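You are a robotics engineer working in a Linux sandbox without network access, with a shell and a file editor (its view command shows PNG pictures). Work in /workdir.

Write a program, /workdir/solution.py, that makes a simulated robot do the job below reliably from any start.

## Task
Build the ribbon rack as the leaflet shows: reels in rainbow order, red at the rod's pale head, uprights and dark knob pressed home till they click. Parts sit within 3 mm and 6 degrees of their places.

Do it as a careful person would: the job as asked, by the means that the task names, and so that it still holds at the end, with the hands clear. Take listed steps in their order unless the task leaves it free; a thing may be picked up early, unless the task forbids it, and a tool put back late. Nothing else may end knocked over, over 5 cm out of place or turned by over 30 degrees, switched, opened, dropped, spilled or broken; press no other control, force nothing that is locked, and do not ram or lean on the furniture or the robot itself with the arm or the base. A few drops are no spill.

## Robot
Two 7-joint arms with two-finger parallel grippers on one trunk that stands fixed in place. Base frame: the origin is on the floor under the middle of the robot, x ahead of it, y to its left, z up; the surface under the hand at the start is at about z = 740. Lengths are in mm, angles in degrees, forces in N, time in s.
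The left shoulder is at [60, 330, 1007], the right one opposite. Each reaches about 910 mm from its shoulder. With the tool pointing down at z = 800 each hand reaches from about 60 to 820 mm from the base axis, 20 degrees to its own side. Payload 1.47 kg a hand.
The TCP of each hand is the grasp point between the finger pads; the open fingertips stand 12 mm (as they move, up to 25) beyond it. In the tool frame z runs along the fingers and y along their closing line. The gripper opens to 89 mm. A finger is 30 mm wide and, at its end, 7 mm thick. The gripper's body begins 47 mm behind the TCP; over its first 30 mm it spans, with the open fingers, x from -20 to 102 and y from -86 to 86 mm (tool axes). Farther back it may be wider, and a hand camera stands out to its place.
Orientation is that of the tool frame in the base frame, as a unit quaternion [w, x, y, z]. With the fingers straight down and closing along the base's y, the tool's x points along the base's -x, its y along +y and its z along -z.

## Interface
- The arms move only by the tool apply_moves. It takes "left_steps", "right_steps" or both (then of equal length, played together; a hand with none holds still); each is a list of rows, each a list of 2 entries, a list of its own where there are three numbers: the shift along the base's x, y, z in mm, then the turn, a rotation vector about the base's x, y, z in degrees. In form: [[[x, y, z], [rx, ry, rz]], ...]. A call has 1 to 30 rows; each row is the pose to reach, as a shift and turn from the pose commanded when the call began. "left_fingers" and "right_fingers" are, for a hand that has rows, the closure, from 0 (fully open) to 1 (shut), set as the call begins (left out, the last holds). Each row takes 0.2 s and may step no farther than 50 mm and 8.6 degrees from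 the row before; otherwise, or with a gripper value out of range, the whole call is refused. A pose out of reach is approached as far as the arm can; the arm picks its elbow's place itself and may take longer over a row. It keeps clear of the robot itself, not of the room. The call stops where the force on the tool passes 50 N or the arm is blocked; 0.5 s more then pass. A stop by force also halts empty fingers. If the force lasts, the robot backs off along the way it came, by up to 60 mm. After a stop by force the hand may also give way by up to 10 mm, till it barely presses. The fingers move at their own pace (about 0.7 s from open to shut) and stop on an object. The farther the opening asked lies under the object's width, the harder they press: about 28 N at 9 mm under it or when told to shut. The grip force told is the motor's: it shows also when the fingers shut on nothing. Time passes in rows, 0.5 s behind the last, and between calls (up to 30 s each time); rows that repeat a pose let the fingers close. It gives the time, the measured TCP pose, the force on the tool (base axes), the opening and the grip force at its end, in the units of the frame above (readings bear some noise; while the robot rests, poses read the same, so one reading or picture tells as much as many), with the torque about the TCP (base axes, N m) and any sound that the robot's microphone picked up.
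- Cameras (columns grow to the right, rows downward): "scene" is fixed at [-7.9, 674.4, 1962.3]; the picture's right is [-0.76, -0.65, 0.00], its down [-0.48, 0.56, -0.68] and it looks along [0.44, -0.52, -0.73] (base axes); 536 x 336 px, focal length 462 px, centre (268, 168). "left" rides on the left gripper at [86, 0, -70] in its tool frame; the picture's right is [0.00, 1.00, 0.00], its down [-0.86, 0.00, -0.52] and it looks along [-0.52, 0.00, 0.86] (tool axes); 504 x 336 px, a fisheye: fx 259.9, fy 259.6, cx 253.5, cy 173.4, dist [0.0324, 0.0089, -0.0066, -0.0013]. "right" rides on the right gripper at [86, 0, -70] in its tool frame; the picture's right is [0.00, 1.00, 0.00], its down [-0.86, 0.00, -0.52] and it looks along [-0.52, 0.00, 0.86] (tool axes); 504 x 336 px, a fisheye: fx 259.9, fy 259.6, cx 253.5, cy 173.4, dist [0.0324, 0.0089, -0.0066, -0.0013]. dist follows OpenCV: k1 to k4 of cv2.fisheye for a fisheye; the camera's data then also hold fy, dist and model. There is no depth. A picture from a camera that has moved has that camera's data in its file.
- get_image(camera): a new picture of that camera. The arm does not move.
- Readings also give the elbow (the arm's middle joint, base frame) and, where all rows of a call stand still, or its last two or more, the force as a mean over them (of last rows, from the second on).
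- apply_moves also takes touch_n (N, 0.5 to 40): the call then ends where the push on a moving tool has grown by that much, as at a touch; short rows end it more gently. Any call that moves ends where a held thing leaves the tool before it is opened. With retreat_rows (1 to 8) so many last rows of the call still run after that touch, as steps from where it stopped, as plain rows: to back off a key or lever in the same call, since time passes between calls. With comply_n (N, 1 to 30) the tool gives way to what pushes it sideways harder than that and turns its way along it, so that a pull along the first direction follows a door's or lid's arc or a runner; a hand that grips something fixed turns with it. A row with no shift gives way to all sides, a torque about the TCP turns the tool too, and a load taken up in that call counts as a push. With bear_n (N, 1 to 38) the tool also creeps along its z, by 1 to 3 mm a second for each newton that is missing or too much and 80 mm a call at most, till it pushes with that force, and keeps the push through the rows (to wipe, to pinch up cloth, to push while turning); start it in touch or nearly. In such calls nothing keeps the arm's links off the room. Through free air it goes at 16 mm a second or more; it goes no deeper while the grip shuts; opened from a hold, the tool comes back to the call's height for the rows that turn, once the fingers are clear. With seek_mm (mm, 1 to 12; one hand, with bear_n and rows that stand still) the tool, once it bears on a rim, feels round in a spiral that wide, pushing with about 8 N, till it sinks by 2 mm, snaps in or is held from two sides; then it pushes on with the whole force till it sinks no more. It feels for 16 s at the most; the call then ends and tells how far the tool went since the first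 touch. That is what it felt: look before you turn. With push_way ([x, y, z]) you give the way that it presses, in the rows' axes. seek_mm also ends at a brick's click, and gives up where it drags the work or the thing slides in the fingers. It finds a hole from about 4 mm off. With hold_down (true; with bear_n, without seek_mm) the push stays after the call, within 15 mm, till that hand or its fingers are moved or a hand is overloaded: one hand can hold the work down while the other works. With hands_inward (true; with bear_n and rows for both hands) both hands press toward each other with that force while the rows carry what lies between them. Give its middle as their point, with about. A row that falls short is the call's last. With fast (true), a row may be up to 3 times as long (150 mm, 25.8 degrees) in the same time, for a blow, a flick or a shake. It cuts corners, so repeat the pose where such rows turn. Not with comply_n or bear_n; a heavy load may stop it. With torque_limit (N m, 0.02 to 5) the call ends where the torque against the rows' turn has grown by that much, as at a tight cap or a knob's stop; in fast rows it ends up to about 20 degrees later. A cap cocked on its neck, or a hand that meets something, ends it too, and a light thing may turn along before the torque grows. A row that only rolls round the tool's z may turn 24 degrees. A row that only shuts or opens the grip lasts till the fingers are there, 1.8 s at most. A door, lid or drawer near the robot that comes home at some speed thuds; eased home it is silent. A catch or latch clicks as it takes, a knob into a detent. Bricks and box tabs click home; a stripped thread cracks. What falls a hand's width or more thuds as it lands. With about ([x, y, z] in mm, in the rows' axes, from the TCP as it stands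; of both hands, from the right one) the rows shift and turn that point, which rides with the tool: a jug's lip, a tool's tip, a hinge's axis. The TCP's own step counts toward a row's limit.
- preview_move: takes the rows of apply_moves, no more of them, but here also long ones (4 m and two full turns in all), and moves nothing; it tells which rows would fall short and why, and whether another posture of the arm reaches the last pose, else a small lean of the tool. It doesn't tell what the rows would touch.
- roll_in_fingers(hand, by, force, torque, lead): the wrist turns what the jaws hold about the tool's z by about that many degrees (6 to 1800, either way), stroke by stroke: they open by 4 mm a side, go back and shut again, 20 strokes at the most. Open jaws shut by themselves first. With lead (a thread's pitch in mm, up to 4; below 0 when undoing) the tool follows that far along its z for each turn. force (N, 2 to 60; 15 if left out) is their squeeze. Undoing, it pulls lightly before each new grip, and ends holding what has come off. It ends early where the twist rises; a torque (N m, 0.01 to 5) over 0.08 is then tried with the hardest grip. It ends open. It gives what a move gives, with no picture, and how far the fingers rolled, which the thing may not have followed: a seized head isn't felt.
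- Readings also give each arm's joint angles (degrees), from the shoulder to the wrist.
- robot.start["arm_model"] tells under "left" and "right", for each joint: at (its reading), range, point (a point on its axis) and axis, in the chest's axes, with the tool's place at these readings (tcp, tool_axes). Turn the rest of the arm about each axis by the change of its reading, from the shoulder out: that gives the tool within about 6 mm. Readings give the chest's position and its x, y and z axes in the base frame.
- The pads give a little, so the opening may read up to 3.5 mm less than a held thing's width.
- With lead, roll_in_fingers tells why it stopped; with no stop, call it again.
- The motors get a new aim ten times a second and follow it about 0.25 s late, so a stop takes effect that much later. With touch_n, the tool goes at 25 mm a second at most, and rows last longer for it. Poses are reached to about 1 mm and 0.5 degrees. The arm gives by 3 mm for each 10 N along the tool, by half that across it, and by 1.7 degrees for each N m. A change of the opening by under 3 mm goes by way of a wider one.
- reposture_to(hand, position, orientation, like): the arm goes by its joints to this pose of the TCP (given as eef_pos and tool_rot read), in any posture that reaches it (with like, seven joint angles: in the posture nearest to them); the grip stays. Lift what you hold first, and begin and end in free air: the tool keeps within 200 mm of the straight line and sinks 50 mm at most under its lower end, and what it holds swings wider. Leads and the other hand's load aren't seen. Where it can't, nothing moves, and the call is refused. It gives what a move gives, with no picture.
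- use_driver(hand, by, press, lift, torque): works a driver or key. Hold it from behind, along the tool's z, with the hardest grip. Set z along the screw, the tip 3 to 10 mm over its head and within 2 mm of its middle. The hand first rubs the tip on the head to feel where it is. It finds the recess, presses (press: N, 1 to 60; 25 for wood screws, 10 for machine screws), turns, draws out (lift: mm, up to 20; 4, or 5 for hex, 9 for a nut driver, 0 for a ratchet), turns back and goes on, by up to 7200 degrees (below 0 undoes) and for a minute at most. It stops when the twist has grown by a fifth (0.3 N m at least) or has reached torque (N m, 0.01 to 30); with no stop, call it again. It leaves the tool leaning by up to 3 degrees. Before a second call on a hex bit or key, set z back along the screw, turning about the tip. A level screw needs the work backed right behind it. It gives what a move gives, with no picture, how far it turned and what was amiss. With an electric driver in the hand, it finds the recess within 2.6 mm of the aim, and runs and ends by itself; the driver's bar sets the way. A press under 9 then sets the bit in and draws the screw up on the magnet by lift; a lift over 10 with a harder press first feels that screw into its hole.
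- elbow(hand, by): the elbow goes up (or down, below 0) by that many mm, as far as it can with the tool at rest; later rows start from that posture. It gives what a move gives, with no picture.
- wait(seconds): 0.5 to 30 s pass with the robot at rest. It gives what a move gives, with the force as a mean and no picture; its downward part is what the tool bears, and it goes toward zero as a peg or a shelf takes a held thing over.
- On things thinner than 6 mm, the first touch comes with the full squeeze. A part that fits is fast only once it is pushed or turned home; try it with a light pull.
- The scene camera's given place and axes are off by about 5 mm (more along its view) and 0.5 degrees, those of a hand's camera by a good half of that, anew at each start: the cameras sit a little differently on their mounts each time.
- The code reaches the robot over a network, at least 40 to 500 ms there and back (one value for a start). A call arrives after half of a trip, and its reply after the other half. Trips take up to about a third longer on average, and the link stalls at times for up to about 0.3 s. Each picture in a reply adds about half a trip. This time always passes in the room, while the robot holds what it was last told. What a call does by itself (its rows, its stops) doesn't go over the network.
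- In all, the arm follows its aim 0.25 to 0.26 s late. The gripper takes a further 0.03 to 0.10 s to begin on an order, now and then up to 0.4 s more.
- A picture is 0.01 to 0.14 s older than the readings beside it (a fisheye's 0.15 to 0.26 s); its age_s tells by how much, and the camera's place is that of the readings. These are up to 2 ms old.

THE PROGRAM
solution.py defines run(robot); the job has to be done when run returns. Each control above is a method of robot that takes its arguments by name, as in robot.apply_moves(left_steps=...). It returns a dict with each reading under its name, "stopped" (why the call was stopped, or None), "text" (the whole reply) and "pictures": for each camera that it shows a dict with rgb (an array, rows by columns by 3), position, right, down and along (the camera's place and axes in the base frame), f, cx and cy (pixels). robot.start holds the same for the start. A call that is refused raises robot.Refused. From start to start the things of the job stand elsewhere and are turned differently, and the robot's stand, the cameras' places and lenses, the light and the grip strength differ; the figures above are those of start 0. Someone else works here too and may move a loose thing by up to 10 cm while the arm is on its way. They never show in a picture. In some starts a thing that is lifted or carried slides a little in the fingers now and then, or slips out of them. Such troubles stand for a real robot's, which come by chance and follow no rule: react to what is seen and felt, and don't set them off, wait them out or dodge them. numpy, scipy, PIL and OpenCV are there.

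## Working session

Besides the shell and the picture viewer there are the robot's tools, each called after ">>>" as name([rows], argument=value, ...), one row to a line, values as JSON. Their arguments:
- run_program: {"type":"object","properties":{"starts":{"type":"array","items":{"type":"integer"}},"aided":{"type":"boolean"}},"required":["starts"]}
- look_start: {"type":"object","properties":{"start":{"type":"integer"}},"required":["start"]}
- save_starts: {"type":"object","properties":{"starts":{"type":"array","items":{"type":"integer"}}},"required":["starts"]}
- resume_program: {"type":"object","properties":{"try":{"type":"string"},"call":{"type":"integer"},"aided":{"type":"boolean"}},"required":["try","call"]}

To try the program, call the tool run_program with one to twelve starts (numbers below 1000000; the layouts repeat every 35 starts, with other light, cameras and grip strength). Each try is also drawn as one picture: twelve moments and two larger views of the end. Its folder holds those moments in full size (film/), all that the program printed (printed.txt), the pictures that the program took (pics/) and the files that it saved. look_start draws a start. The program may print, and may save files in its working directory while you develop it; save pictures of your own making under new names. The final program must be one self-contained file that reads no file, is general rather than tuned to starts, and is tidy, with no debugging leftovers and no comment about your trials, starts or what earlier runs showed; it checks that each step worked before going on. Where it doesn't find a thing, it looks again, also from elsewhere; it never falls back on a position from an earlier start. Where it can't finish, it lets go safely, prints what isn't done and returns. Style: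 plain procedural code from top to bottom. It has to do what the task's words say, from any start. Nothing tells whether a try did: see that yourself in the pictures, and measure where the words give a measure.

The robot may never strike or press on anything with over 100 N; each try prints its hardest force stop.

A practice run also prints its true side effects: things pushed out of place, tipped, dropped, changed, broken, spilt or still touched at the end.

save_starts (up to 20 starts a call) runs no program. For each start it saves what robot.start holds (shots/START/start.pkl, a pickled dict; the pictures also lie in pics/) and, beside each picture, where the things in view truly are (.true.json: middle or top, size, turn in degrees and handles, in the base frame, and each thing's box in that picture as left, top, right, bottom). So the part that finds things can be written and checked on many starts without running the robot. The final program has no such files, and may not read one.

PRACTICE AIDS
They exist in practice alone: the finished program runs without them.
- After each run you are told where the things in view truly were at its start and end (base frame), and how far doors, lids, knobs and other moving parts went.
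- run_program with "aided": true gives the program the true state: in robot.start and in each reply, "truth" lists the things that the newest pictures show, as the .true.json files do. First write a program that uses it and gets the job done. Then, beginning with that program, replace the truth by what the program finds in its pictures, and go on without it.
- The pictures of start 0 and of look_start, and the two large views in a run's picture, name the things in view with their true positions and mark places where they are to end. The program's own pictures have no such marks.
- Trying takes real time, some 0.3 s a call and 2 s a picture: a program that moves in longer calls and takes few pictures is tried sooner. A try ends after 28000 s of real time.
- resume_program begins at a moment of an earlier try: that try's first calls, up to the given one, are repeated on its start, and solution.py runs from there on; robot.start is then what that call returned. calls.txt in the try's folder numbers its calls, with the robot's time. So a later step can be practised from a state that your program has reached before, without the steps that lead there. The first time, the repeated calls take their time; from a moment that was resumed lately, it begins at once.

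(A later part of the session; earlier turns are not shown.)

```bash
cd /workdir; cat src/c_arm.py; cat src/dev.py
```

```text
# ---------------------------------------------------------------- the arms' postures

SEEDS = np.array([[swing, 15, -swing / 2, 110, roll, 55, spin]
                  for swing in (-35, 10, 45) for roll, spin in ((-70, -60), (-70, 90), (0, 0), (70, -90), (70, 60))], float)
BALL_RADII = np.array([75, 60, 62, 68, 72, 48, 48, 52, 55, 68, 42, 28.0])


def arm_pose(hand, joints):
    """The tool's place and axes, and the joints' points and axes, for rows of joint angles."""
    model = ROBOT["model"][hand]
    R = np.tile(ROBOT["chest"][:3, :3], (len(joints), 1, 1))
    shift = np.tile(ROBOT["chest"][:3, 3], (len(joints), 1))
    points, axes = [], []
    for axis, point, angle in zip(unit(np.array(model["axis"])), model["point"], np.radians(joints - model["at"]).T):
        points.append(R @ point + shift)
        axes.append(R @ axis)
        cross = np.cross(np.eye(3), axis)
        R = R @ (np.eye(3) + np.multiply.outer(np.sin(angle), cross) + np.multiply.outer(1 - np.cos(angle), cross @ cross))
        shift = points[-1] - R @ point
    return R @ model["tcp"] + shift, R @ np.array(model["tool_axes"]).T, np.stack(points, 1), np.stack(axes, 1)


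def solve_arm(hand, goals, joints, rounds=40):
    """Joint angles that reach the goals, from those given on; and by how much each misses."""
    low, high = np.array(ROBOT["model"][hand]["range"]).T
    for i in range(rounds):
        place, R, points, axes = arm_pose(hand, joints)
        miss = np.c_[(goals[:, :3, 3] - place) / 300, Rotation.from_matrix(goals[:, :3, :3] @ R.transpose(0, 2, 1)).as_rotvec()]
        rates = np.concatenate([np.cross(axes, place[:, None] - points) / 300, axes], 2)
        damping = np.eye(6) * (1e-2 if i < rounds // 2 else 2e-4)
        step = (rates @ np.linalg.solve(rates.transpose(0, 2, 1) @ rates + damping, miss[..., None]))[..., 0]
        step *= np.minimum(1, 0.35 / (np.abs(step).max(1, keepdims=True) + 1e-9))
        joints = np.clip(joints + np.degrees(step), low + 5, high - 5)
    return joints, 300 * length(miss)


def arm_balls(hand, joints):
    """The middles of the balls that hold the arm from the elbow on, and then the gripper."""
    place, R, points, _ = arm_pose(hand, joints)
    elbow, wrist = points[:, 3], points[:, 5]
    on_tool = [(0, 0, -165), (0, 0, -205), (0, 0, -245), (0, 0, -275), (0, 0, -85), (0, 0, -10), (90, 0, -82)]
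    return np.stack([elbow + share * (wrist - elbow) for share in (0, 0.3, 0.55, 0.8, 1)] + [place + R @ point for point in on_tool], 1)


def other_hand(hand):
    return HANDS[hand == "left"]


def obstacles(without=()):
    return [item for name, item in WORLD.items() if name not in without]


def arms_apart(hand, joints, others):
    """The least gap to the other arm in any of its postures (others), for rows of joint angles."""
    theirs = arm_balls(other_hand(hand), np.array(others))
    apart = length(arm_balls(hand, joints)[:, None, :, None] - theirs[:, None]) - BALL_RADII[:, None] - BALL_RADII
    return apart.min((1, 2, 3))


def arm_room(hand, joints, without, others):
    """The least gap between the arm and the things, or the other arm, for rows of joint angles."""
    balls = arm_balls(hand, joints)[:, :9]
    room = distance(balls.reshape(-1, 3), obstacles(without), 140.0).reshape(-1, 9) - BALL_RADII[:9]
    return np.minimum(room.min(1), arms_apart(hand, joints, others))


def posture_cost(hand, joints, without, others):
    """Low for a high elbow, a bent arm, joints far from their ends and room all round."""
    low, high = np.array(ROBOT["model"][hand]["range"]).T
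    spare = np.minimum(joints - low, high - joints)
    points = arm_pose(hand, joints)[2]
    shoulder, elbow, wrist = points[:, 0], points[:, 3], points[:, 5]
    swivel = np.degrees(np.arcsin(np.abs((unit(np.cross(Z, wrist - shoulder)) * unit(np.cross(
        unit(wrist - shoulder), np.cross(elbow - shoulder, unit(wrist - shoulder))))).sum(1)).clip(0, 1)))
    room = arm_room(hand, joints, without, others)
    return (swivel / 12 + (np.maximum(0, 30 - spare) ** 2).sum(1) / 60 + np.maximum(0, 62 - joints[:, 3]) ** 2 / 50
            + np.maximum(0, joints[:, 3] - 145) / 3 + np.maximum(0, 25 - joints[:, 5]) / 10
            + np.maximum(0, shoulder[:, 2] + 80 - elbow[:, 2]) / 15 + np.abs(joints[:, [2, 4, 6]]).sum(1) / 150
            + np.maximum(0, 40 - room) ** 2 / 100 + 3000 * (room < 0))


def postures(hand, chains, without=(), near=None, alone=False):
    """For each chain of tool poses, the best joint angles along it and their cost; over 1000 where there are none.

    The way from the posture that it is to be near, or else from the present one, counts as a cost.
    The other arm counts as it stands and as it is about to stand; with alone, as if it were parked.
    """
    chains, other = np.array(chains), other_hand(hand)
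    others = [ROBOT[other]["home"]] if alone else [joints_of(other), *ROBOT[other]["ahead"]]
    near = joints_of(hand) if near is None else near
    seeds = np.r_[SEEDS, near[None]]
    joints, found, costs = np.tile(seeds, (len(chains), 1)), [], np.zeros(len(chains) * len(seeds))
    for goals in chains.transpose(1, 0, 2, 3):
        joints, miss = solve_arm(hand, np.repeat(goals, len(seeds), 0), joints, 20 if found else 40)
        costs += 2000 * (miss > 1) + length(joints - (found[-1] if found else near)) / 40
        if (costs < 1000).any():
            costs[costs < 1000] += posture_cost(hand, joints[costs < 1000], without, others) / chains.shape[1]
        found.append(joints)
    best = costs.reshape(len(chains), -1).argmin(1) + len(seeds) * np.arange(len(chains))
    return np.stack(found, 1)[best], costs[best]


def hand_room(tools, gap, without=()):
    """The least gaps of the fingers, and of the rest of the hand, to the things, for tool poses."""
    tools = np.array(tools)
    rooms = []
    for points in (skin(finger_solids(gap), 6), skin(hand_solids(gap), 13)):
        placed = np.einsum("nij,kj->nki", tools[:, :3, :3], points) + tools[:, None, :3, 3]
        rooms.append(distance(placed.reshape(-1, 3), obstacles(without), 30.0).reshape(len(tools), -1).min(1))
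    return rooms


# ---------------------------------------------------------------- moving

def call(name, **arguments):
    reply = getattr(ROBOT["link"], name)(**arguments)
    sounds = [line for line in reply["text"].splitlines() if line.startswith("heard")]
    ROBOT["clicks"] += any("snap" in sound or "click" in sound for sound in sounds)
    if "left_eef_pos" in reply:
        ROBOT["readings"] = reply
        for hand in HANDS:
            if ROBOT[hand]["load"]:
                WORLD[ROBOT[hand]["load"]]["T"] = tool_of(hand) @ ROBOT[hand]["grip"]
    return reply


def reading(hand, what):
    return np.array(ROBOT["readings"][hand + "_" + what], float)


def tool_of(hand):
    return pose(reading(hand, "eef_pos") + ROBOT[hand]["offset"], Rotation.from_quat(np.roll(reading(hand, "tool_rot"), -1)).as_matrix())


def place_of(hand):
    return tool_of(hand)[:3, 3]


def joints_of(hand):
    return reading(hand, "joint angles")


def gap_of(hand):
    return float(reading(hand, "finger_gap"))


def play(hand, rows, gap=None, **options):
    """Sends rows of shifts and turns, and maybe an opening of the fingers, to one hand; gives the reply."""
    options[hand + "_steps"] = np.array(rows).tolist()
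    if gap is not None:
        options[hand + "_fingers"] = float(np.clip(1 - gap / OPEN, 0, 1))
    return call("apply_moves", **options)


def move(hand, shift=(0, 0, 0), rotation=(0, 0, 0), stride=30.0, rest=0, **options):
    """Shifts and turns the tool along a straight line; gives the reply."""
    shift, rotation = np.array(shift, float), np.array(rotation, float)
    count = int(np.clip(np.ceil(max(length(shift) / stride, length(rotation) / 6)), 1, 30 - rest))
    shares = [(i + 1) / count for i in range(count)] + [1] * rest
    reply = play(hand, [(shift * share, rotation * share) for share in shares], **options)
    aim, share = ROBOT[hand]["aim"], 1.0
    if reply["stopped"] and length(shift) > 0:
        share = np.clip((place_of(hand) - aim[:3, 3]) @ shift / (shift @ shift), 0, 1)
    aim = pose(aim[:3, 3] + share * shift, twist(share * rotation) @ aim[:3, :3])
    lost = "bear_n" in options or "measured one" in reply["text"] or length(aim[:3, 3] - place_of(hand)) > 5
    ROBOT[hand]["aim"] = tool_of(hand) if lost else aim
    return reply


def move_to(hand, goal, **options):
    """Moves the tool to a pose; a turn that is within the arm's own error is left out."""
    aim = ROBOT[hand]["aim"]
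    rotation = turn_between(aim, goal)
    return move(hand, goal[:3, 3] - aim[:3, 3], rotation * (length(rotation) > 0.3), **options)


def settle(hand, goal, tolerance, free=np.zeros(3)):
    """Corrects the tool's place by its readings; a miss along the free way does not count and is not forced."""
    for _ in range(6):
        miss = goal[:3, 3] - place_of(hand)
        across = miss - free * (miss @ free)
        if length(across) < tolerance:
            break
        move(hand, 0.7 * (across + free * np.clip(miss @ free, -2, 2)))


def set_fingers(hand, gap):
    move(hand, rest=3, gap=gap)
    return gap_of(hand)


def path_room(hand, start, end, without):
    """The least gap round arm, hand and load while the joints turn evenly from start to end."""
    joints = np.linspace(start, end, 16)[1:-1]
    tools = [pose(place, R) for place, R in zip(*arm_pose(hand, joints)[:2])]
    rooms = [arm_room(hand, joints, without, [joints_of(other_hand(hand))]).min(), np.min(hand_room(tools, gap_of(hand), without))]
    load = ROBOT[hand]["load"]
    if load:
        points = carry(ROBOT[hand]["grip"], skin(WORLD[load]["solids"], 15))
        rooms.append(distance(np.concatenate([carry(T, points) for T in tools]), obstacles(without), 30.0).min())
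    return min(rooms)


def swing(hand, goal, joints):
    """One move by the joints; tells whether the tool got there."""
    orientation = np.roll(Rotation.from_matrix(goal[:3, :3]).as_quat(), 1)
    try:
        reply = call("reposture_to", hand=hand, position=(goal[:3, 3] - ROBOT[hand]["offset"]).tolist(), orientation=orientation.tolist(), like=joints.tolist())
    except ROBOT["link"].Refused:
        return False
    arrived = not reply["stopped"] and length(place_of(hand) - goal[:3, 3]) < 5
    ROBOT[hand]["aim"] = goal if arrived else tool_of(hand)
    return arrived


def home_pose(hand):
    """A place for the hand high up on its own side, before the board."""
    side = 1 if hand == "left" else -1
    return shifted(pointing(0, 5), (380, 355 * side, 1050))


def travel(hand, goal, planned=None):
    """Takes the tool through free air to a pose, in the planned posture if that fits."""
    load = ROBOT[hand]["load"]
    without = [load] if load else []
    if planned is not None:
        (joints,), (miss,) = solve_arm(hand, goal[None], planned[None], 20)
    if planned is None or miss > 1:
        ((joints,),), (cost,) = postures(hand, [[goal]], without, alone=not ROBOT[other_hand(hand)]["load"])
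        if cost > 1000:
            raise Trouble("the %s hand cannot reach where it has to go" % hand)
        make_way(hand, [joints])
    for _ in range(3):
        now = joints_of(hand)
        for _, route in routes_between(hand, now, goal, joints, without)[:3]:
            if all(swing(hand, stop, way) for stop, way in route):
                return
            if load and not holding(hand):
                raise Trouble("the %s left the fingers" % load)
            if length(joints_of(hand) - now) > 3:
                break
        else:
            move(hand, Z * 40)
    raise Trouble("the %s hand did not get where it had to go" % hand)


def routes_between(hand, now, goal, joints, without):
    """The direct way and ways over higher stops: for each a cost, and its poses with their joint angles; the best first."""
    enough = 11 if ROBOT[hand]["load"] else 22
    middle = (now + joints) / 2
    place, R = (part[0] for part in arm_pose(hand, middle[None])[:2])
    stops = [pose(place + (-back, 0, up), R) for back, up in ((0, 25), (0, 60), (50, 60), (60, 120), (130, 170))]
    ways, misses = solve_arm(hand, np.array(stops + [home_pose(hand)]), np.array([middle] * 5 + [ROBOT[hand]["home"]]))
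    routes = [[(goal, joints)]]
    routes += [[(stop, way), (goal, joints)] for stop, way, miss in zip(stops + [home_pose(hand)], ways, misses) if miss < 1]
    costs = []
    for rank, route in enumerate(routes):
        chain = [now] + [way for _, way in route]
        if costs and min(costs) <= rank:
            costs.append(rank + enough)
        else:
            costs.append(rank + max(0, *(enough - path_room(hand, a, b, without) for a, b in zip(chain, chain[1:]))))
    return [(costs[i], routes[i]) for i in np.argsort(costs)]


def make_way(hand, joints):
    """Parks the other hand, if it is empty and near these postures of this one."""
    other = other_hand(hand)
    if not ROBOT[other]["load"] and arms_apart(hand, np.array(joints), [joints_of(other)]).min() < 20:
        park(other)


def rise(hand, height):
    """Lifts the tool straight up to that height above the board."""
    up = TABLE_Z + BOARD_THICK + height - place_of(hand)[2]
    if up > 3:
        move(hand, Z * up)


def park(hand):
    """Takes a hand out of the way."""
    ROBOT[hand]["ahead"] = []
    if length(place_of(hand) - home_pose(hand)[:3, 3]) > 20:
        rise(hand, 150)
        travel(hand, home_pose(hand), ROBOT[hand]["home"])


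def holding(hand):
    return abs(gap_of(hand) - ROBOT[hand]["width"]) < 5


def look(*hands):
    """Pictures from the cameras of these hands, once the arms have come to rest."""
    call("wait", seconds=0.5)
    views = []
    for hand in hands:
        picture = call("get_image", camera=hand)["pictures"][hand]
        other = other_hand(hand)
        shapes = [{"T": tool_of(hand), "solids": finger_solids(gap_of(hand)) + hand_solids(gap_of(hand))[:3]},
                  {"T": tool_of(other), "solids": finger_solids(gap_of(other)) + hand_solids(gap_of(other))
                   + [block((-45, 45), (-45, 45), (-320, -150))]}]
        views.append(make_view(hand, picture, shapes))
    return views


def looking_at(place, far, azimuth, tilt, above):
    """The tool pose that has the place so many degrees above the middle of the picture."""
    T = pointing(azimuth, tilt)
    sight = twist(Y * (above - 31.3)) @ Z
    return shifted(T, place - T[:3, :3] @ (np.array([86, 0, -70]) + far * sight))


def aim_camera(hand, place, far, azimuths, tilts, above=0):
    """Turns the camera on a place, from the best of these directions; tells whether the arm reaches one."""
    goals = [looking_at(place, far + more, azimuth, tilt, above) for more in (0, 40) for azimuth in azimuths for tilt in tilts]
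    there = any(length(goal[:3, 3] - place_of(hand)) < 15 and length(turn_between(goal, tool_of(hand))) < 5 for goal in goals)
    other = other_hand(hand)
    if there and arms_apart(hand, joints_of(hand)[None], [joints_of(other), *ROBOT[other]["ahead"]])[0] > 15:
        return True
    joints, costs = postures(hand, [[goal] for goal in goals])
    costs += 0.5 * np.arange(len(goals)) + 2 * np.maximum(0, 28 - np.minimum(*hand_room(goals, gap_of(hand))))
    best = (1000, None)
    for i in np.argsort(costs):
        if costs[i] + 3 < best[0]:
            way_cost = routes_between(hand, joints_of(hand), goals[i], joints[i, 0], [])[0][0]
            best = min(best, (costs[i] + way_cost + 1000 * (way_cost > 24), i), key=lambda option: option[0])
    if best[0] < 1000:
        travel(hand, goals[best[1]], joints[best[1], 0])
    return best[0] < 1000


def connect(robot):
    WORLD.clear()
    start = robot.start
    ROBOT.update(link=robot, readings=start, model=start["arm_model"], clicks=0,
                 chest=pose(start["chest position"], np.array(start["chest axes"]).T))
    for hand in HANDS:
        ROBOT[hand] = {"mount": pose(), "offset": np.zeros(3), "load": None, "grip": None, "width": OPEN, "ahead": [], "home": SEEDS[7]}
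        ROBOT[hand]["aim"] = tool_of(hand)
    for hand in HANDS:
        ROBOT[hand]["home"] = postures(hand, [[home_pose(hand)]], near=SEEDS[7])[0][0, 0]


# ================================================================ development only
import pickle as _pk, time as _tm, sys as _sys
np.set_printoptions(precision=2, suppress=True, linewidth=200)
DEV = {'n': 0, 'calls': 0, 'truth': {}}
_call, _make_view = call, make_view
def call(name, **kw):
    r = _call(name, **kw)
    DEV['calls'] += 1
    t = [l for l in r['text'].split('\n') if not l.startswith(('left_', 'right_', 'left j', 'right j', 'clock', 'chest', 'truth', 'taken'))]
    if name != 'get_image' and (t or r['stopped']): note('   <%d' % DEV['calls'], name, ' | '.join(t)[:400], '||', r['stopped'] if r['stopped'] and r['stopped'] not in r['text'] else '')
    if r.get('truth'): DEV['truth'] = r['truth']
    return r
def make_view(hand, picture, hands):
    v = _make_view(hand, picture, hands)
    v['id'] = DEV['calls']
    if 'link' in ROBOT and ROBOT['link'] is not None:
        _pk.dump(dict(hand=hand, picture=picture, hands=hands, truth=DEV['truth'], state=dev_state()), open('v%03d.pkl' % DEV['calls'], 'wb'))
    return v
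def dev_state():
    return dict(calls=DEV['calls'], world={k: dict(v) for k, v in WORLD.items()}, robot={k: (dict(v) if k in HANDS else v) for k, v in ROBOT.items() if k not in ('link', 'readings', 'views')},
                readings={k: v for k, v in ROBOT['readings'].items() if k != 'pictures'})
def dev_load(st):
    WORLD.clear(); WORLD.update(st['world']); ROBOT.update(st['robot'])
    for h in HANDS: ROBOT[h].setdefault('offset', np.zeros(3))
    ROBOT.setdefault('clicks', 0)
    for h in HANDS: ROBOT[h].setdefault('ahead', []); ROBOT[h].setdefault('home', SEEDS[7])
    for w in WORLD.values():
        if w['kind'] in SOLIDS: w['solids'] = SOLIDS[w['kind']]
def dev_pose(T):
    return '%s x%s z%s' % (T[:3, 3].round(1), T[:3, 0].round(3).tolist(), T[:3, 2].round(3).tolist())
def note(*a):
    with open('log.txt', 'a') as f: print('[%d]' % DEV['calls'], *a, file=f)
def dev_save(tag):
    note('== saved', tag)
    _pk.dump(dev_state(), open('state_%s.pkl' % tag, 'wb'))
def dev_force(hand):
    return 'F%s T%s gap %.1f' % (reading(hand, 'wrist_force'), reading(hand, 'ft_torque'), gap_of(hand))
def dev_rel(name, ref='base'):
    T = inverse(WORLD[ref]['T']) @ WORLD[name]['T']
    return '%s %s rot%s' % (name, T[:3, 3].round(2), turn_between(pose(), T).round(1))
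def dev_resume(robot, blob):
    import base64, zlib
    st = _pk.loads(zlib.decompress(base64.b64decode(blob)))
    dev_load(st); ROBOT.update(link=robot, readings=robot.start if 'left_eef_pos' in robot.start else st['readings']); DEV['calls'] = st['calls']

def dev_report():
    note('END', ROBOT['readings'].get('clock'), 'cpu %.0f' % _tm.process_time())
```

```bash
cd /workdir; cat src/d_track.py
```

```text
# ---------------------------------------------------------------- keeping track of the things

def spot(x, up=0.0):
    """A pose on the rod's line of the rack, or above it."""
    return WORLD["base"]["T"] @ pose((x, 0, AXIS_HEIGHT + up))


def on_rack(name):
    """Where a part is, along the rack's axes, from the middle of the rod's line."""
    return carry(inverse(spot(0)), WORLD[name]["T"][:3, 3])


def along_rack():
    return WORLD["base"]["T"][:3, 0]


def in_line(name, x=0.0):
    """Tells whether a part lies along the rod's line, with the point at its own x between the uprights."""
    T = inverse(spot(0)) @ WORLD[name]["T"]
    point = carry(T, x * X)
    return abs(point[0]) < SLOT_X and length(point[1:]) < 4 and abs(T[0, 0]) > np.cos(np.radians(7))


def riders(name):
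    return [key for key, item in WORLD.items() if item.get("on") == name]


def relocate(name, T):
    """Gives a thing a new pose; what sits on it goes along."""
    change = T @ inverse(WORLD[name]["T"])
    for key in [name] + riders(name):
        moved = change @ WORLD[key]["T"]
        WORLD[key]["T"] = pose(moved[:3, 3], Rotation.from_matrix(moved[:3, :3]).as_matrix())


def levelled(item):
    """The pose of a thing; set exactly level if one of its axes is all but upright."""
    T = item["T"]
    axis = T[:3, np.abs(T[2, :3]).argmax()]
    axis = axis * np.sign(axis[2])
    if angle_between(axis, Z) > 3 or item["kind"] in ("rod", "upright"):
        return T
    return pose(T[:3, 3], twist(np.degrees(np.cross(axis, Z))) @ T[:3, :3])


def best_fit(views, name, starts, slack, reaches, enough, about=None):
    """Fits a thing from one pose after another, till a fit is good enough; gives the best and its quality."""
    known, results = WORLD[name]["T"], []
    for start in starts:
        item = dict(WORLD[name], T=start)
        fit(views, item, slack, reaches, [name], about=about)
        score = quality(views, item, [name])
        strangeness = 0.002 * min(70, length(item["T"][:3, 3] - known[:3, 3]) + length(turn_between(known, item["T"])))
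        results.append((score - strangeness, score, item["T"]))
        if score > enough:
            break
    _, score, T = max(results, key=lambda result: result[0])
    enough < 1 and note('fit', name, 'q %.2f' % score, len(results), 'by', T[:3, 3] - known[:3, 3], turn_between(known, T))  #dev
    return T, score


def measure(views, name, slack, shifts=(), least=0.55):
    """Refines the pose of a thing, also from these shifts along its x; tells whether the pictures show it there."""
    starts = [WORLD[name]["T"] @ pose(X * shift) for shift in (0,) + shifts]
    T, score = best_fit(views, name, starts, slack, (4, 3, 2, 1.5) if shifts else (6, 4, 3, 2, 1.5, 1.5), 0.72)
    if score > least:
        relocate(name, T)
    return score > least


def survey_views(hands, attempt=0):
    """Pictures of the whole table; later attempts look from other places."""
    ahead, aside, tilt = ((500, 230, 28), (560, 330, 22), (430, 150, 36))[attempt % 3]
    for hand in hands:
        travel(hand, shifted(pointing(0, tilt), (ahead, 20 + aside * (1 if hand == "left" else -1), 1080)))
    return look(*hands)


def views_round(hand, place, far):
    """Pictures of a place by one hand, from all sides that it reaches."""
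    side = 1 if hand == "left" else -1
    park(other_hand(hand))
    radial = heading(place - (60, 330 * side, 0))
    views = []
    for swing, tilts in ((-65 * side, (30, 40)), (0, (5, 15, 25)), (40 * side, (55, 45)), (65 * side, (30, 40))):
        if aim_camera(hand, place, far, (radial + swing, radial + 0.8 * swing), tilts):
            views += look(hand)
    return views


def calibrate(hand, first):
    """Finds how the hand's camera sits on its mount, from views of the base."""
    views = [first] + views_round(hand, WORLD["base"]["T"][:3, 3] + (-30, 60 if hand == "left" else -60, 20), 260)
    fit(views, WORLD["base"], FREE, (9, 7, 5, 4, 3, 2, 1.5, 1.5), calibrate=True)
    scores = [edge_score([view], WORLD["base"]) for view in views]
    note('calibrate', hand, ROBOT[hand]["mount"][:3, 3], turn_between(pose(), ROBOT[hand]["mount"]), np.array(scores), dev_pose(WORLD["base"]["T"]))  #dev
    if len(views) < 4 or min(scores) < 0.5:
        ROBOT[hand]["mount"] = pose()
        return None
    return views


def seats_of(name):
    """The thing in which an upright or the rod is handed out, and the poses that it can have there."""
    if name == "rod":
        return "cradle", [WORLD["cradle"]["T"] @ turn(Z, angle) @ pose((80, 0, 25.5)) for angle in (0, 180)]
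    return "holder", [WORLD["holder"]["T"] @ pose((-28 if name == "upright 1" else 28, 0, 58))]


def find_all(views):
    """Finds the parts that are not known yet; tells whether none is missing."""
    loose = [(name, name, None) for name in ("holder", "cradle")] + [(colour, "reel", colour) for colour in RAINBOW]
    for name, kind, colour in loose + [("knob", "knob", None)]:
        item = None if name in WORLD else search(views, name, kind, colour)
        if item:
            WORLD[name] = dict(item, T=levelled(item))
    if not all(name in WORLD for name in RAINBOW + ("holder", "cradle", "knob")):
        return False
    for name in ("upright 1", "upright 2", "rod"):
        stand, seats = seats_of(name)
        options = [dict(thing(name.split()[0], T), on=stand) for T in seats]
        WORLD[name] = max(options, key=lambda item: edge_score(views, item))
    return True


def survey():
    """Calibrates both cameras and finds the board and all parts."""
    seen = {}
    for attempt in range(6):
        views = survey_views(HANDS, attempt)
        board = find_board(views)
        if board:
            set_room(board)
            base = search(views, "base", "base", least=0.25)
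            if base:
                WORLD["base"] = base
                for hand, view in zip(HANDS, views):
                    seen[hand] = seen.get(hand) or calibrate(hand, view)
                if all(seen.values()):
                    break
    else:
        raise Trouble("the board and the base were not found")
    base = dict(WORLD["base"])
    fit(seen["left"], base, FREE, (3, 2, 1.5), ["base"])
    ROBOT["left"]["offset"] = np.clip(WORLD["base"]["T"][:3, 3] - base["T"][:3, 3], -2, 2)
    note('offset', ROBOT["left"]["offset"])  #dev
    set_room(find_board(views) or board)
    WORLD["base"]["T"] = levelled(WORLD["base"])
    for attempt in range(1, 5):
        if find_all(views + seen["left"][1:] + seen["right"][1:] if attempt == 1 else views):
            find_heaps(seen["left"] + seen["right"])
            [note(k, dev_pose(w["T"])) for k, w in WORLD.items() if w["kind"] not in ("table", "leaflet", "walls", "heap")]  #dev
            return
        views = survey_views(HANDS, attempt)
    raise Trouble("not all parts were found")


def find_again(views, name):
    """Looks for a thing that has been moved or dropped, lying on the board or the table; tells whether it is found."""
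    item, carried = WORLD[name], riders(name)
    aside = {key: WORLD.pop(key) for key in carried}
    found = search(views, name, item["kind"], item["colour"], 0.3 if carried else 0.5)
    WORLD.update(aside)
    if found:
        before = item["T"][:3, 0]

        def agreement(T):
            relocate(name, T)
            return sum(colour_score(view, WORLD[key])[0] for key in carried for view in views) + T[:3, 0] @ before / 2

        turns = (0, 180) if item["kind"] in STANDS else (0,)
        relocate(name, max((levelled(found) @ turn(Z, angle) for angle in turns), key=agreement))
        note('found again', name, dev_pose(item["T"]))  #dev
    return bool(found)


def inspect(views, name):
    """Looks closely where a lost part seems to be; it may lean or lie on something. Tells whether it is found."""
    item = WORLD[name]
    guesses = [item.pop("last", item["T"])] + (seats_of(name)[1] if item["kind"] in ("upright", "rod") else [])
    middle, places = skin(item["solids"]).mean(0), whereabouts(views, name)[:2]
    if find_again(views, name):
        guesses.append(item["T"])
        places.insert(0, carry(item["T"], middle))
    places.append(carry(guesses[0], middle))
    note('inspect', name, np.array(places).round().tolist())  #dev
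    item["T"] = pose()
    hands = [hand for hand in HANDS if not ROBOT[hand]["load"]]
    for i, place in enumerate(places):
        if any(length(place - other) < 35 for other in places[:i]):
            continue
        close = []
        for hand in hands if place[1] > 40 else hands[::-1]:
            close += views_round(hand, place, 240) if len(close) < 3 else []
        if len(close) > 1:
            starts = [T for T in guesses if length(carry(T, middle) - place) < 110] + poses_by_colour(close, name, place)
            T, score = best_fit(close, name, starts, (8, 8, 8, 8, 8, 8), (8, 6, 4, 3, 2, 1.5), 0.85)
            starts = [T] + [T @ pose(sign * 4 * axis) for axis in (X, Y, Z) for sign in (1, -1)]
            T, score = best_fit(close, name, starts, (8, 8, 8, 8, 8, 8), (4, 3, 2, 1.5, 1.5), 0.75)
            if score > 0.55:
                item["T"] = T
                item["T"] = levelled(item)
                note('inspected', name, dev_pose(item["T"]))  #dev
                return True
    item["last"] = guesses[0]
    return False


def take_stock(part):
    """Looks over the table again, from several places if need be, till the base, the part and loosely set reels are found."""
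    hands = [hand for hand in HANDS if not ROBOT[hand]["load"]]
    held = [ROBOT[hand]["load"] for hand in HANDS]
    earlier = list(RAINBOW[:RAINBOW.index(part)]) if part in RAINBOW and not any(held) else []
    names = [name for name, item in WORLD.items() if name not in held and (item.get("on") != "base" or name in earlier)
             and item["kind"] not in ("board", "table", "leaflet", "walls", "heap")]
    wanted = [name for name in ["base", part] + earlier if name in names]
    if part in wanted and part != "base":
        WORLD[part]["lost"] = True
    views = []
    for attempt in range(3):
        views = survey_views(hands, attempt) + views[:2]
        for name in sorted(names, key=lambda name: (name not in STANDS, name in wanted, name == part)):
            item = WORLD[name]
            clear = [view for view in views if seen_share(view, item) > 0.4]
            if clear and not item.get("lost"):
                item["lost"] = not measure(clear, name, (2, 2, 2, 0.5, 0.5, 0.5), least=0.4)
            if item.get("lost") and (inspect if name in wanted and name != "base" else find_again)(views, name):
                item["lost"] = False
                if not (name in earlier and in_line(name)):
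                    item.pop("on", None)
        if not any(WORLD[name].get("lost") for name in wanted):
            return
    raise Trouble("the %s is nowhere to be seen" % " and ".join(name for name in wanted if WORLD[name].get("lost")))
```

```bash
cd /workdir; cat src/e_grasp.py
```

```text
# ---------------------------------------------------------------- taking and carrying parts

def grips_of(kind):
    """The ways to hold a part in its place on the rack: tool pose in the part's frame, width, cost.

    The later ones of each kind are for a part that lies in an unusual way. Three kinds are no parts: "row" takes
    two reels where they meet; "head" puts the shut fingertips against the rod's head, and "top" on top of a point.
    """
    def tool(azimuth, tilt, camera_under, place):
        return shifted(pointing(azimuth, tilt, camera_under), place)

    either = (False, True)
    if kind == "base":
        return [(tool(azimuth, tilt, False, (x, 0, 47 + tilt / 8)), 44, tilt / 15 + abs(x) / 8)
                for azimuth in (0, 180) for tilt in (0, 15, 30) for x in (0, -25, 25)]
    if kind == "upright":
        return ([(tool(azimuth, tilt, under, (0, 0, 11 + tilt / 10)), 12, tilt / 15 + 2 * (not under))
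                 for azimuth in (90, -90) for tilt in (0, 12, 24) for under in either]
                + [(tool(90 * side, 45, under, (0, -10.5 * side, 10.5)), 12, 25) for side in (-1, 1) for under in either]
                + [(tool(90 + 90 * side, tilt, True, (22.6 * side, 0, z)), 42, 40 + z)
                   for side in (-1, 1) for tilt in (38, 44) for z in (-4, 6)])
    if kind == "reel":
        return ([(turn(X, lean) @ tool(0, 40, True, (-15.5 - shallow, 0, 8)), 56, abs(lean) / 5 + shallow)
                 for lean in (0, -7, 7, -14, 14) for shallow in (0, 4)]
                + [(tool(0, 0, under, (-5, 0, 14)), 56, 15) for under in either])
    if kind == "knob":
        return ([(turn(X, lean) @ tool(0, 40, True, (-21, 0, 11)), 30, abs(lean) / 10) for lean in (0, -15, 15, -30, 30)]
                + [(tool(0, 0, under, (-8, 0, 17)), 30, 15) for under in either])
    if kind == "row":
        return [(turn(X, lean) @ tool(0, 0, under, (0, 0, 16)), 56, abs(lean) / 5) for lean in (0, -12, 12) for under in either]
    if kind == "top":
        return [(tool(azimuth, 0, False, Z * finger_reach(0)), 0, 0) for azimuth in range(0, 360, 30)]
    if kind == "head":
        return [(turn(X, lean) @ pointing(180, tilt) @ pose((-15, 0, -finger_reach(0))), 0, abs(lean) / 10 + abs(tilt - 30) / 10)
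                for lean in (0, -15, 15, -30, 30) for tilt in (45, 30, 15)]
    return [(turn(X, lean) @ tool(180, tilt, False, (-46, 0, z)), 10, abs(lean) / 10 + abs(tilt - 30) / 10 + z - 13)
            for lean in (0, -15, 15) for tilt in (45, 30, 15) for z in (13, 19)]


def symmetries_of(kind):
    flips = [pose(), turn(Z, 180)] if kind in ("base", "upright", "reel") else [pose()]
    return [flip @ turn(X, roll) for flip in flips for roll in range(0, 360, 360 if kind in ("base", "upright") else 10)]


def way_out(tool):
    """Up, as nearly as the fingers can go without moving sideways."""
    return unit(Z - tool[:3, 1] * tool[2, 1])


def room_cost(tools, gaps, without):
    """The cost of a tight fit of the hand at these poses; over 1000 where it would hit something other than cloth."""
    soft = [name for name, item in WORLD.items() if item["kind"] == "heap"]
    cost = np.zeros(len(tools))
    for gap in gaps:
        fingers, hand = hand_room(tools, gap, without + soft)
        loose = hand_room(tools, gap, without + soft + ["board", "table", *STANDS])[0]
        cloth = sum(np.maximum(0, 12 - room) for room in hand_room(tools, gap, set(WORLD) - set(soft)))
        cost = np.maximum(cost, 1000 * (np.minimum(fingers, hand - 2) < 0.8) + np.maximum(0, 12 - hand) ** 2 / 8
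                          + np.maximum(0, 7 - loose) ** 2 / 3 + np.maximum(0, 2.4 - fingers) * 4 + cloth / 2)
    return cost


def goal_costs(hand, grips, goals, without):
    """For each grip, the joint angles that hold the part at the goals, and the cost of that."""
    chains = [[goal @ grip for goal in goals] for grip, _, _ in grips]
    joints, costs = postures(hand, chains, without, SEEDS[7], alone=True)
    return joints, costs + [cost + room_cost(chain, [width + 8], without).max() for chain, (_, width, cost) in zip(chains, grips)]


def plan_grasp(name, lies, grips, goals, hands):
    """The best way, if any, to take the part where it lies and bring it to the goals; hands gives each hand's handicap."""
    best = {"cost": 1000}
    for hand, handicap in hands.items():
        if handicap + 5 > best["cost"]:
            continue
        ends, end_costs = goal_costs(hand, grips, goals, [name])
        for k in np.argsort(end_costs):
            if end_costs[k] + handicap + 5 > best["cost"]:
                break
            grip, width, _ = grips[k]
            tools = [lies @ symmetry @ grip for symmetry in symmetries_of(WORLD[name]["kind"])]
            tools = [tool for tool in tools if tool[2, 2] < -0.3]
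            if not tools:
                continue
            costs = np.maximum(room_cost(tools, [width, width + 16], [name]),
                               room_cost([shifted(tool, 25 * way_out(tool)) for tool in tools], [width + 16], [name]))
            chains = [[shifted(tool, 60 * way_out(tool)), tool] for tool, cost in zip(tools, costs) if cost < 1000]
            if chains:
                joints, reach_costs = postures(hand, chains, [name], ends[k, 0], alone=True)
                reach_costs += 3 * (arms_apart(hand, joints[:, 0], [joints_of(other_hand(hand))]) < 20)
                costs = costs[costs < 1000] + reach_costs + end_costs[k] + handicap
                i = costs.argmin()
                if costs[i] < best["cost"]:
                    best = {"cost": costs[i], "hand": hand, "grip": grip, "width": width,
                            "tool": chains[i][1], "joints": joints[i], "ends": ends[k]}
    note('plan', name, '%.1f' % best["cost"], best.get("hand"), best.get("width"))  #dev
    return best if best["cost"] < 1000 else None


def pick_up(name, plan):
    """Carries out a plan for a grasp; gives the hand that holds the part."""
    hand, grip, width, tool = (plan[key] for key in ("hand", "grip", "width", "tool"))
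    WORLD[name]["T"] = tool @ inverse(grip)
    make_way(hand, [*np.linspace(joints_of(hand), plan["joints"][0], 5)[1:],
                    *np.linspace(plan["joints"][1], plan["ends"][0], 5), *plan["ends"]])
    travel(hand, shifted(tool, 60 * way_out(tool)), plan["joints"][0])
    set_fingers(hand, width + 16)
    slack = (5, 5, 5, 0.3, 0.3, 2 if name in ("rod", "base") else 0.3)
    if not measure(look(hand), name, slack, least=0.38 if name == "knob" else 0.5):
        raise Trouble("the %s is not where it was" % name)
    tool = WORLD[name]["T"] @ grip
    move_to(hand, shifted(tool, 30 * way_out(tool)))
    move_to(hand, shifted(tool, 1.5 * way_out(tool)), touch_n=6)
    if length(place_of(hand) - tool[:3, 3]) > 6:
        raise Trouble("the fingers met something on the way to the %s" % name)
    settle(hand, tool, 1.3)
    if abs(set_fingers(hand, max(0, width - 14)) - width + 1) > 3.5:
        raise Trouble("the fingers missed the %s" % name)
    held = inverse(tool_of(hand)) @ WORLD[name]["T"]
    held[1, 3] = inverse(grip)[1, 3]    # the fingers bring the part to their middle
    ROBOT[hand].update(load=name, grip=held, width=gap_of(hand), origin=(WORLD[name]["T"], WORLD[name].pop("on", None)))
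    note('closed', dev_force(hand), tool_of(hand)[:3, 3] - tool[:3, 3])  #dev
    move(hand, 85 * way_out(tool), stride=15)
    check_hold(hand)
    ROBOT[hand]["ahead"] = list(plan["ends"])
    return hand


def free_places(name, stances, near):
    """Poses on the board where the thing has room, the best first, each with a cost for crowding and for distance."""
    board, points, found = WORLD["board"]["T"], skin(WORLD[name]["solids"], 15), []
    others = obstacles([name, "board", "table"])
    for stance in stances:
        for x in range(-200, 201, 20):
            for y in range(-100, 121, 20):
                T = board @ pose((x, y, 0)) @ stance
                placed = carry(T, points)
                room = distance(placed, others, 40.0).min()
                if room > 12 and (np.abs(carry(inverse(board), placed)[:, :2]) < (355, 165)).all():
                    found.append(((40 - room) ** 2 / 40 + length(T[:2, 3] - near) / 25, T))
    return sorted(found, key=lambda site: site[0])


def lay_anew(name, goals, hands):
    """Moves a part that lies awkwardly to a place from which a hand can bring it to the goals; tells whether it did."""
    kind, flat = WORLD[name]["kind"], turn(Y, 90)
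    width, azimuth, rests = {"reel": (56, -90, [pose((0, 0, 12.5)) @ flat]),
                             "knob": (30, -90, [pose((0, 0, 9)) @ flat, pose((0, 0, 15)) @ turn(Z, 180)]),
                             "upright": (42, -90, [pose((-15, 0, 6)) @ inverse(flat)]),
                             "rod": (10, 180, [pose((-46, 0, 14.9)) @ turn(Z, 180) @ turn(Y, -3.1)])}[kind]
    reach, tools = finger_reach(width), []
    for tilt in (0, 22, 45):
        sin, cos = np.sin(np.radians(tilt)), np.cos(np.radians(tilt))
        tools += [(shifted(pointing(0, tilt, under), ((11 - reach - back) * sin, 0, reach * cos + 15 * sin + 2.5 + lift)),
                   tilt / 10 + back / 5 + lift) for under in (False, True) for back, lift in ((0, 0), (17, 0), (0, 4))]
    for rest in rests:
        grips = [(inverse(rest) @ tool, width, cost) for tool, cost in tools]
        for _, site in free_places(name, [turn(Z, azimuth) @ rest], (530, 80))[:30:6]:
            if plan_grasp(name, site, grips_of(kind), goals, hands):
                plan = plan_grasp(name, WORLD[name]["T"], grips, [site], {"left": 0, "right": 0})
                if plan:
                    put_down(pick_up(name, plan), site)
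                    return True
                break
    return False


def drag_clear(name):
    """Shut fingertips, pressed on top of a part, draw it away from its neighbours."""
    points = carry(WORLD[name]["T"], skin(WORLD[name]["solids"], 5))
    top = points[points[:, 2] > points[:, 2].max() - 3].mean(0)
    others, inward = obstacles([name, "board", "table"]), unit(np.r_[(560, 50) - top[:2], 0])
    way = max((twist(Z * angle) @ X for angle in range(0, 360, 15)),
              key=lambda way: 10 * way @ inward + sum(distance(points + far * way, others, 40.0).min() for far in (10, 25, 50)))
    hand, tips = reach_over("top", [pose(top), pose(top + 50 * way)], HANDS, [name])
    set_fingers(hand, 0)
    move_to(hand, pose(top + 8 * Z) @ tips, touch_n=4)
    move(hand, rest=6, bear_n=5)
    move(hand, 50 * way, stride=5, bear_n=5)
    move(hand, Z * 70)


def take(name, goals, hands):
    """Picks a part up so that it can be brought to the goals, unless it is held already; gives the hand."""
    for hand in HANDS:
        if ROBOT[hand]["load"] == name:
            return hand
    if WORLD[name].get("lost"):
        raise Trouble("the %s is not where it was" % name)
    plan = plan_grasp(name, WORLD[name]["T"], grips_of(WORLD[name]["kind"]), goals, hands)
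    if plan:
        return pick_up(name, plan)
    if name != "base" and not lay_anew(name, goals, hands):
        drag_clear(name)
    raise Trouble("no hand could take the %s where it lay" % name)


def bring(hand, goal):
    """Carries the load to the goal, in the posture that was planned for the work there."""
    make_way(hand, ROBOT[hand]["ahead"])
    travel(hand, tool_for(hand, goal), ROBOT[hand]["ahead"][0])
    check_hold(hand)


def reach_over(kind, goals, hands, without):
    """Brings an empty hand above the first goal, ready to work at all of them; gives the hand and its grip."""
    options = [(cost, hand, grip, joints) for hand in hands
               for (grip, _, _), joints, cost in zip(grips_of(kind), *goal_costs(hand, grips_of(kind), goals, without))]
    cost, hand, grip, joints = min(options, key=lambda option: option[0])
    if cost > 1000:
        raise Trouble("no hand has room for the work")
    make_way(hand, joints)
    travel(hand, shifted(goals[0] @ grip, Z * 70), joints[0])
    ROBOT[hand]["ahead"] = list(joints)
    return hand, grip


def check_hold(hand):
    if not holding(hand):
        raise Trouble("the %s left the fingers" % ROBOT[hand]["load"])


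def tool_for(hand, goal):
    """The tool pose that brings the load to the goal."""
    return goal @ inverse(ROBOT[hand]["grip"])


def measure_load(hand, views):
    """Measures how the part lies in the fingers; it may have slid or turned there."""
    check_hold(hand)
    name, tool = ROBOT[hand]["load"], tool_of(hand)
    known = WORLD[name]["T"]
    ways = [-way_out(tool), tool[:3, 2], unit(tool[:3, 2] - tool[:3, 0]), unit(tool[:3, 2] + tool[:3, 0])]
    starts = [known] + [shifted(known, way * far) for way in ways for far in (7, 14, 21)]
    starts += [tool @ turn(Y, sign * angle) @ inverse(tool) @ known for angle in (4, 8, 16, 25, 35, 45) for sign in (1, -1)]
    slack = (8, 2, 8, 1, 5, 1) if name == "rod" else PINCHED
    T, score = best_fit(views, name, starts, slack, (8, 5, 3, 2, 1.5, 1.5), 0.64, tool)
    if score < 0.5:
        raise Trouble("the %s cannot be made out in the fingers" % name)
    WORLD[name]["T"], ROBOT[hand]["grip"] = T, inverse(tool) @ T


def press(hand, way, force, far=0.0, **options):
    """Presses the load on along the way, across a gap of about that far."""
    move(hand, rest=min(29, 3 + int(far / 2.8)), bear_n=force, push_way=way.tolist(), **options)
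    note('press', force, dev_rel(ROBOT[hand]["load"]), dev_force(hand))  #dev
    check_hold(hand)


def release(hand, on, wider):
    """Opens the fingers by that much; the part now sits on the named thing, or on the table."""
    name = ROBOT[hand]["load"]
    ROBOT[hand].update(load=None, ahead=[])
    if on:
        WORLD[name]["on"] = on
    set_fingers(hand, ROBOT[hand]["width"] + wider)


def put_down(hand, goal, on=None):
    """Sets the load down at the goal, by feel, and lifts the hand off it."""
    travel(hand, tool_for(hand, shifted(goal, Z * 60)))
    move_to(hand, tool_for(hand, shifted(goal, Z * 35)), touch_n=6)
    settle(hand, tool_for(hand, shifted(goal, Z * 35)), 0.8, Z)
    press(hand, -Z, 8, 45)
    release(hand, on, 16)
    move(hand, 70 * way_out(tool_of(hand)))
```

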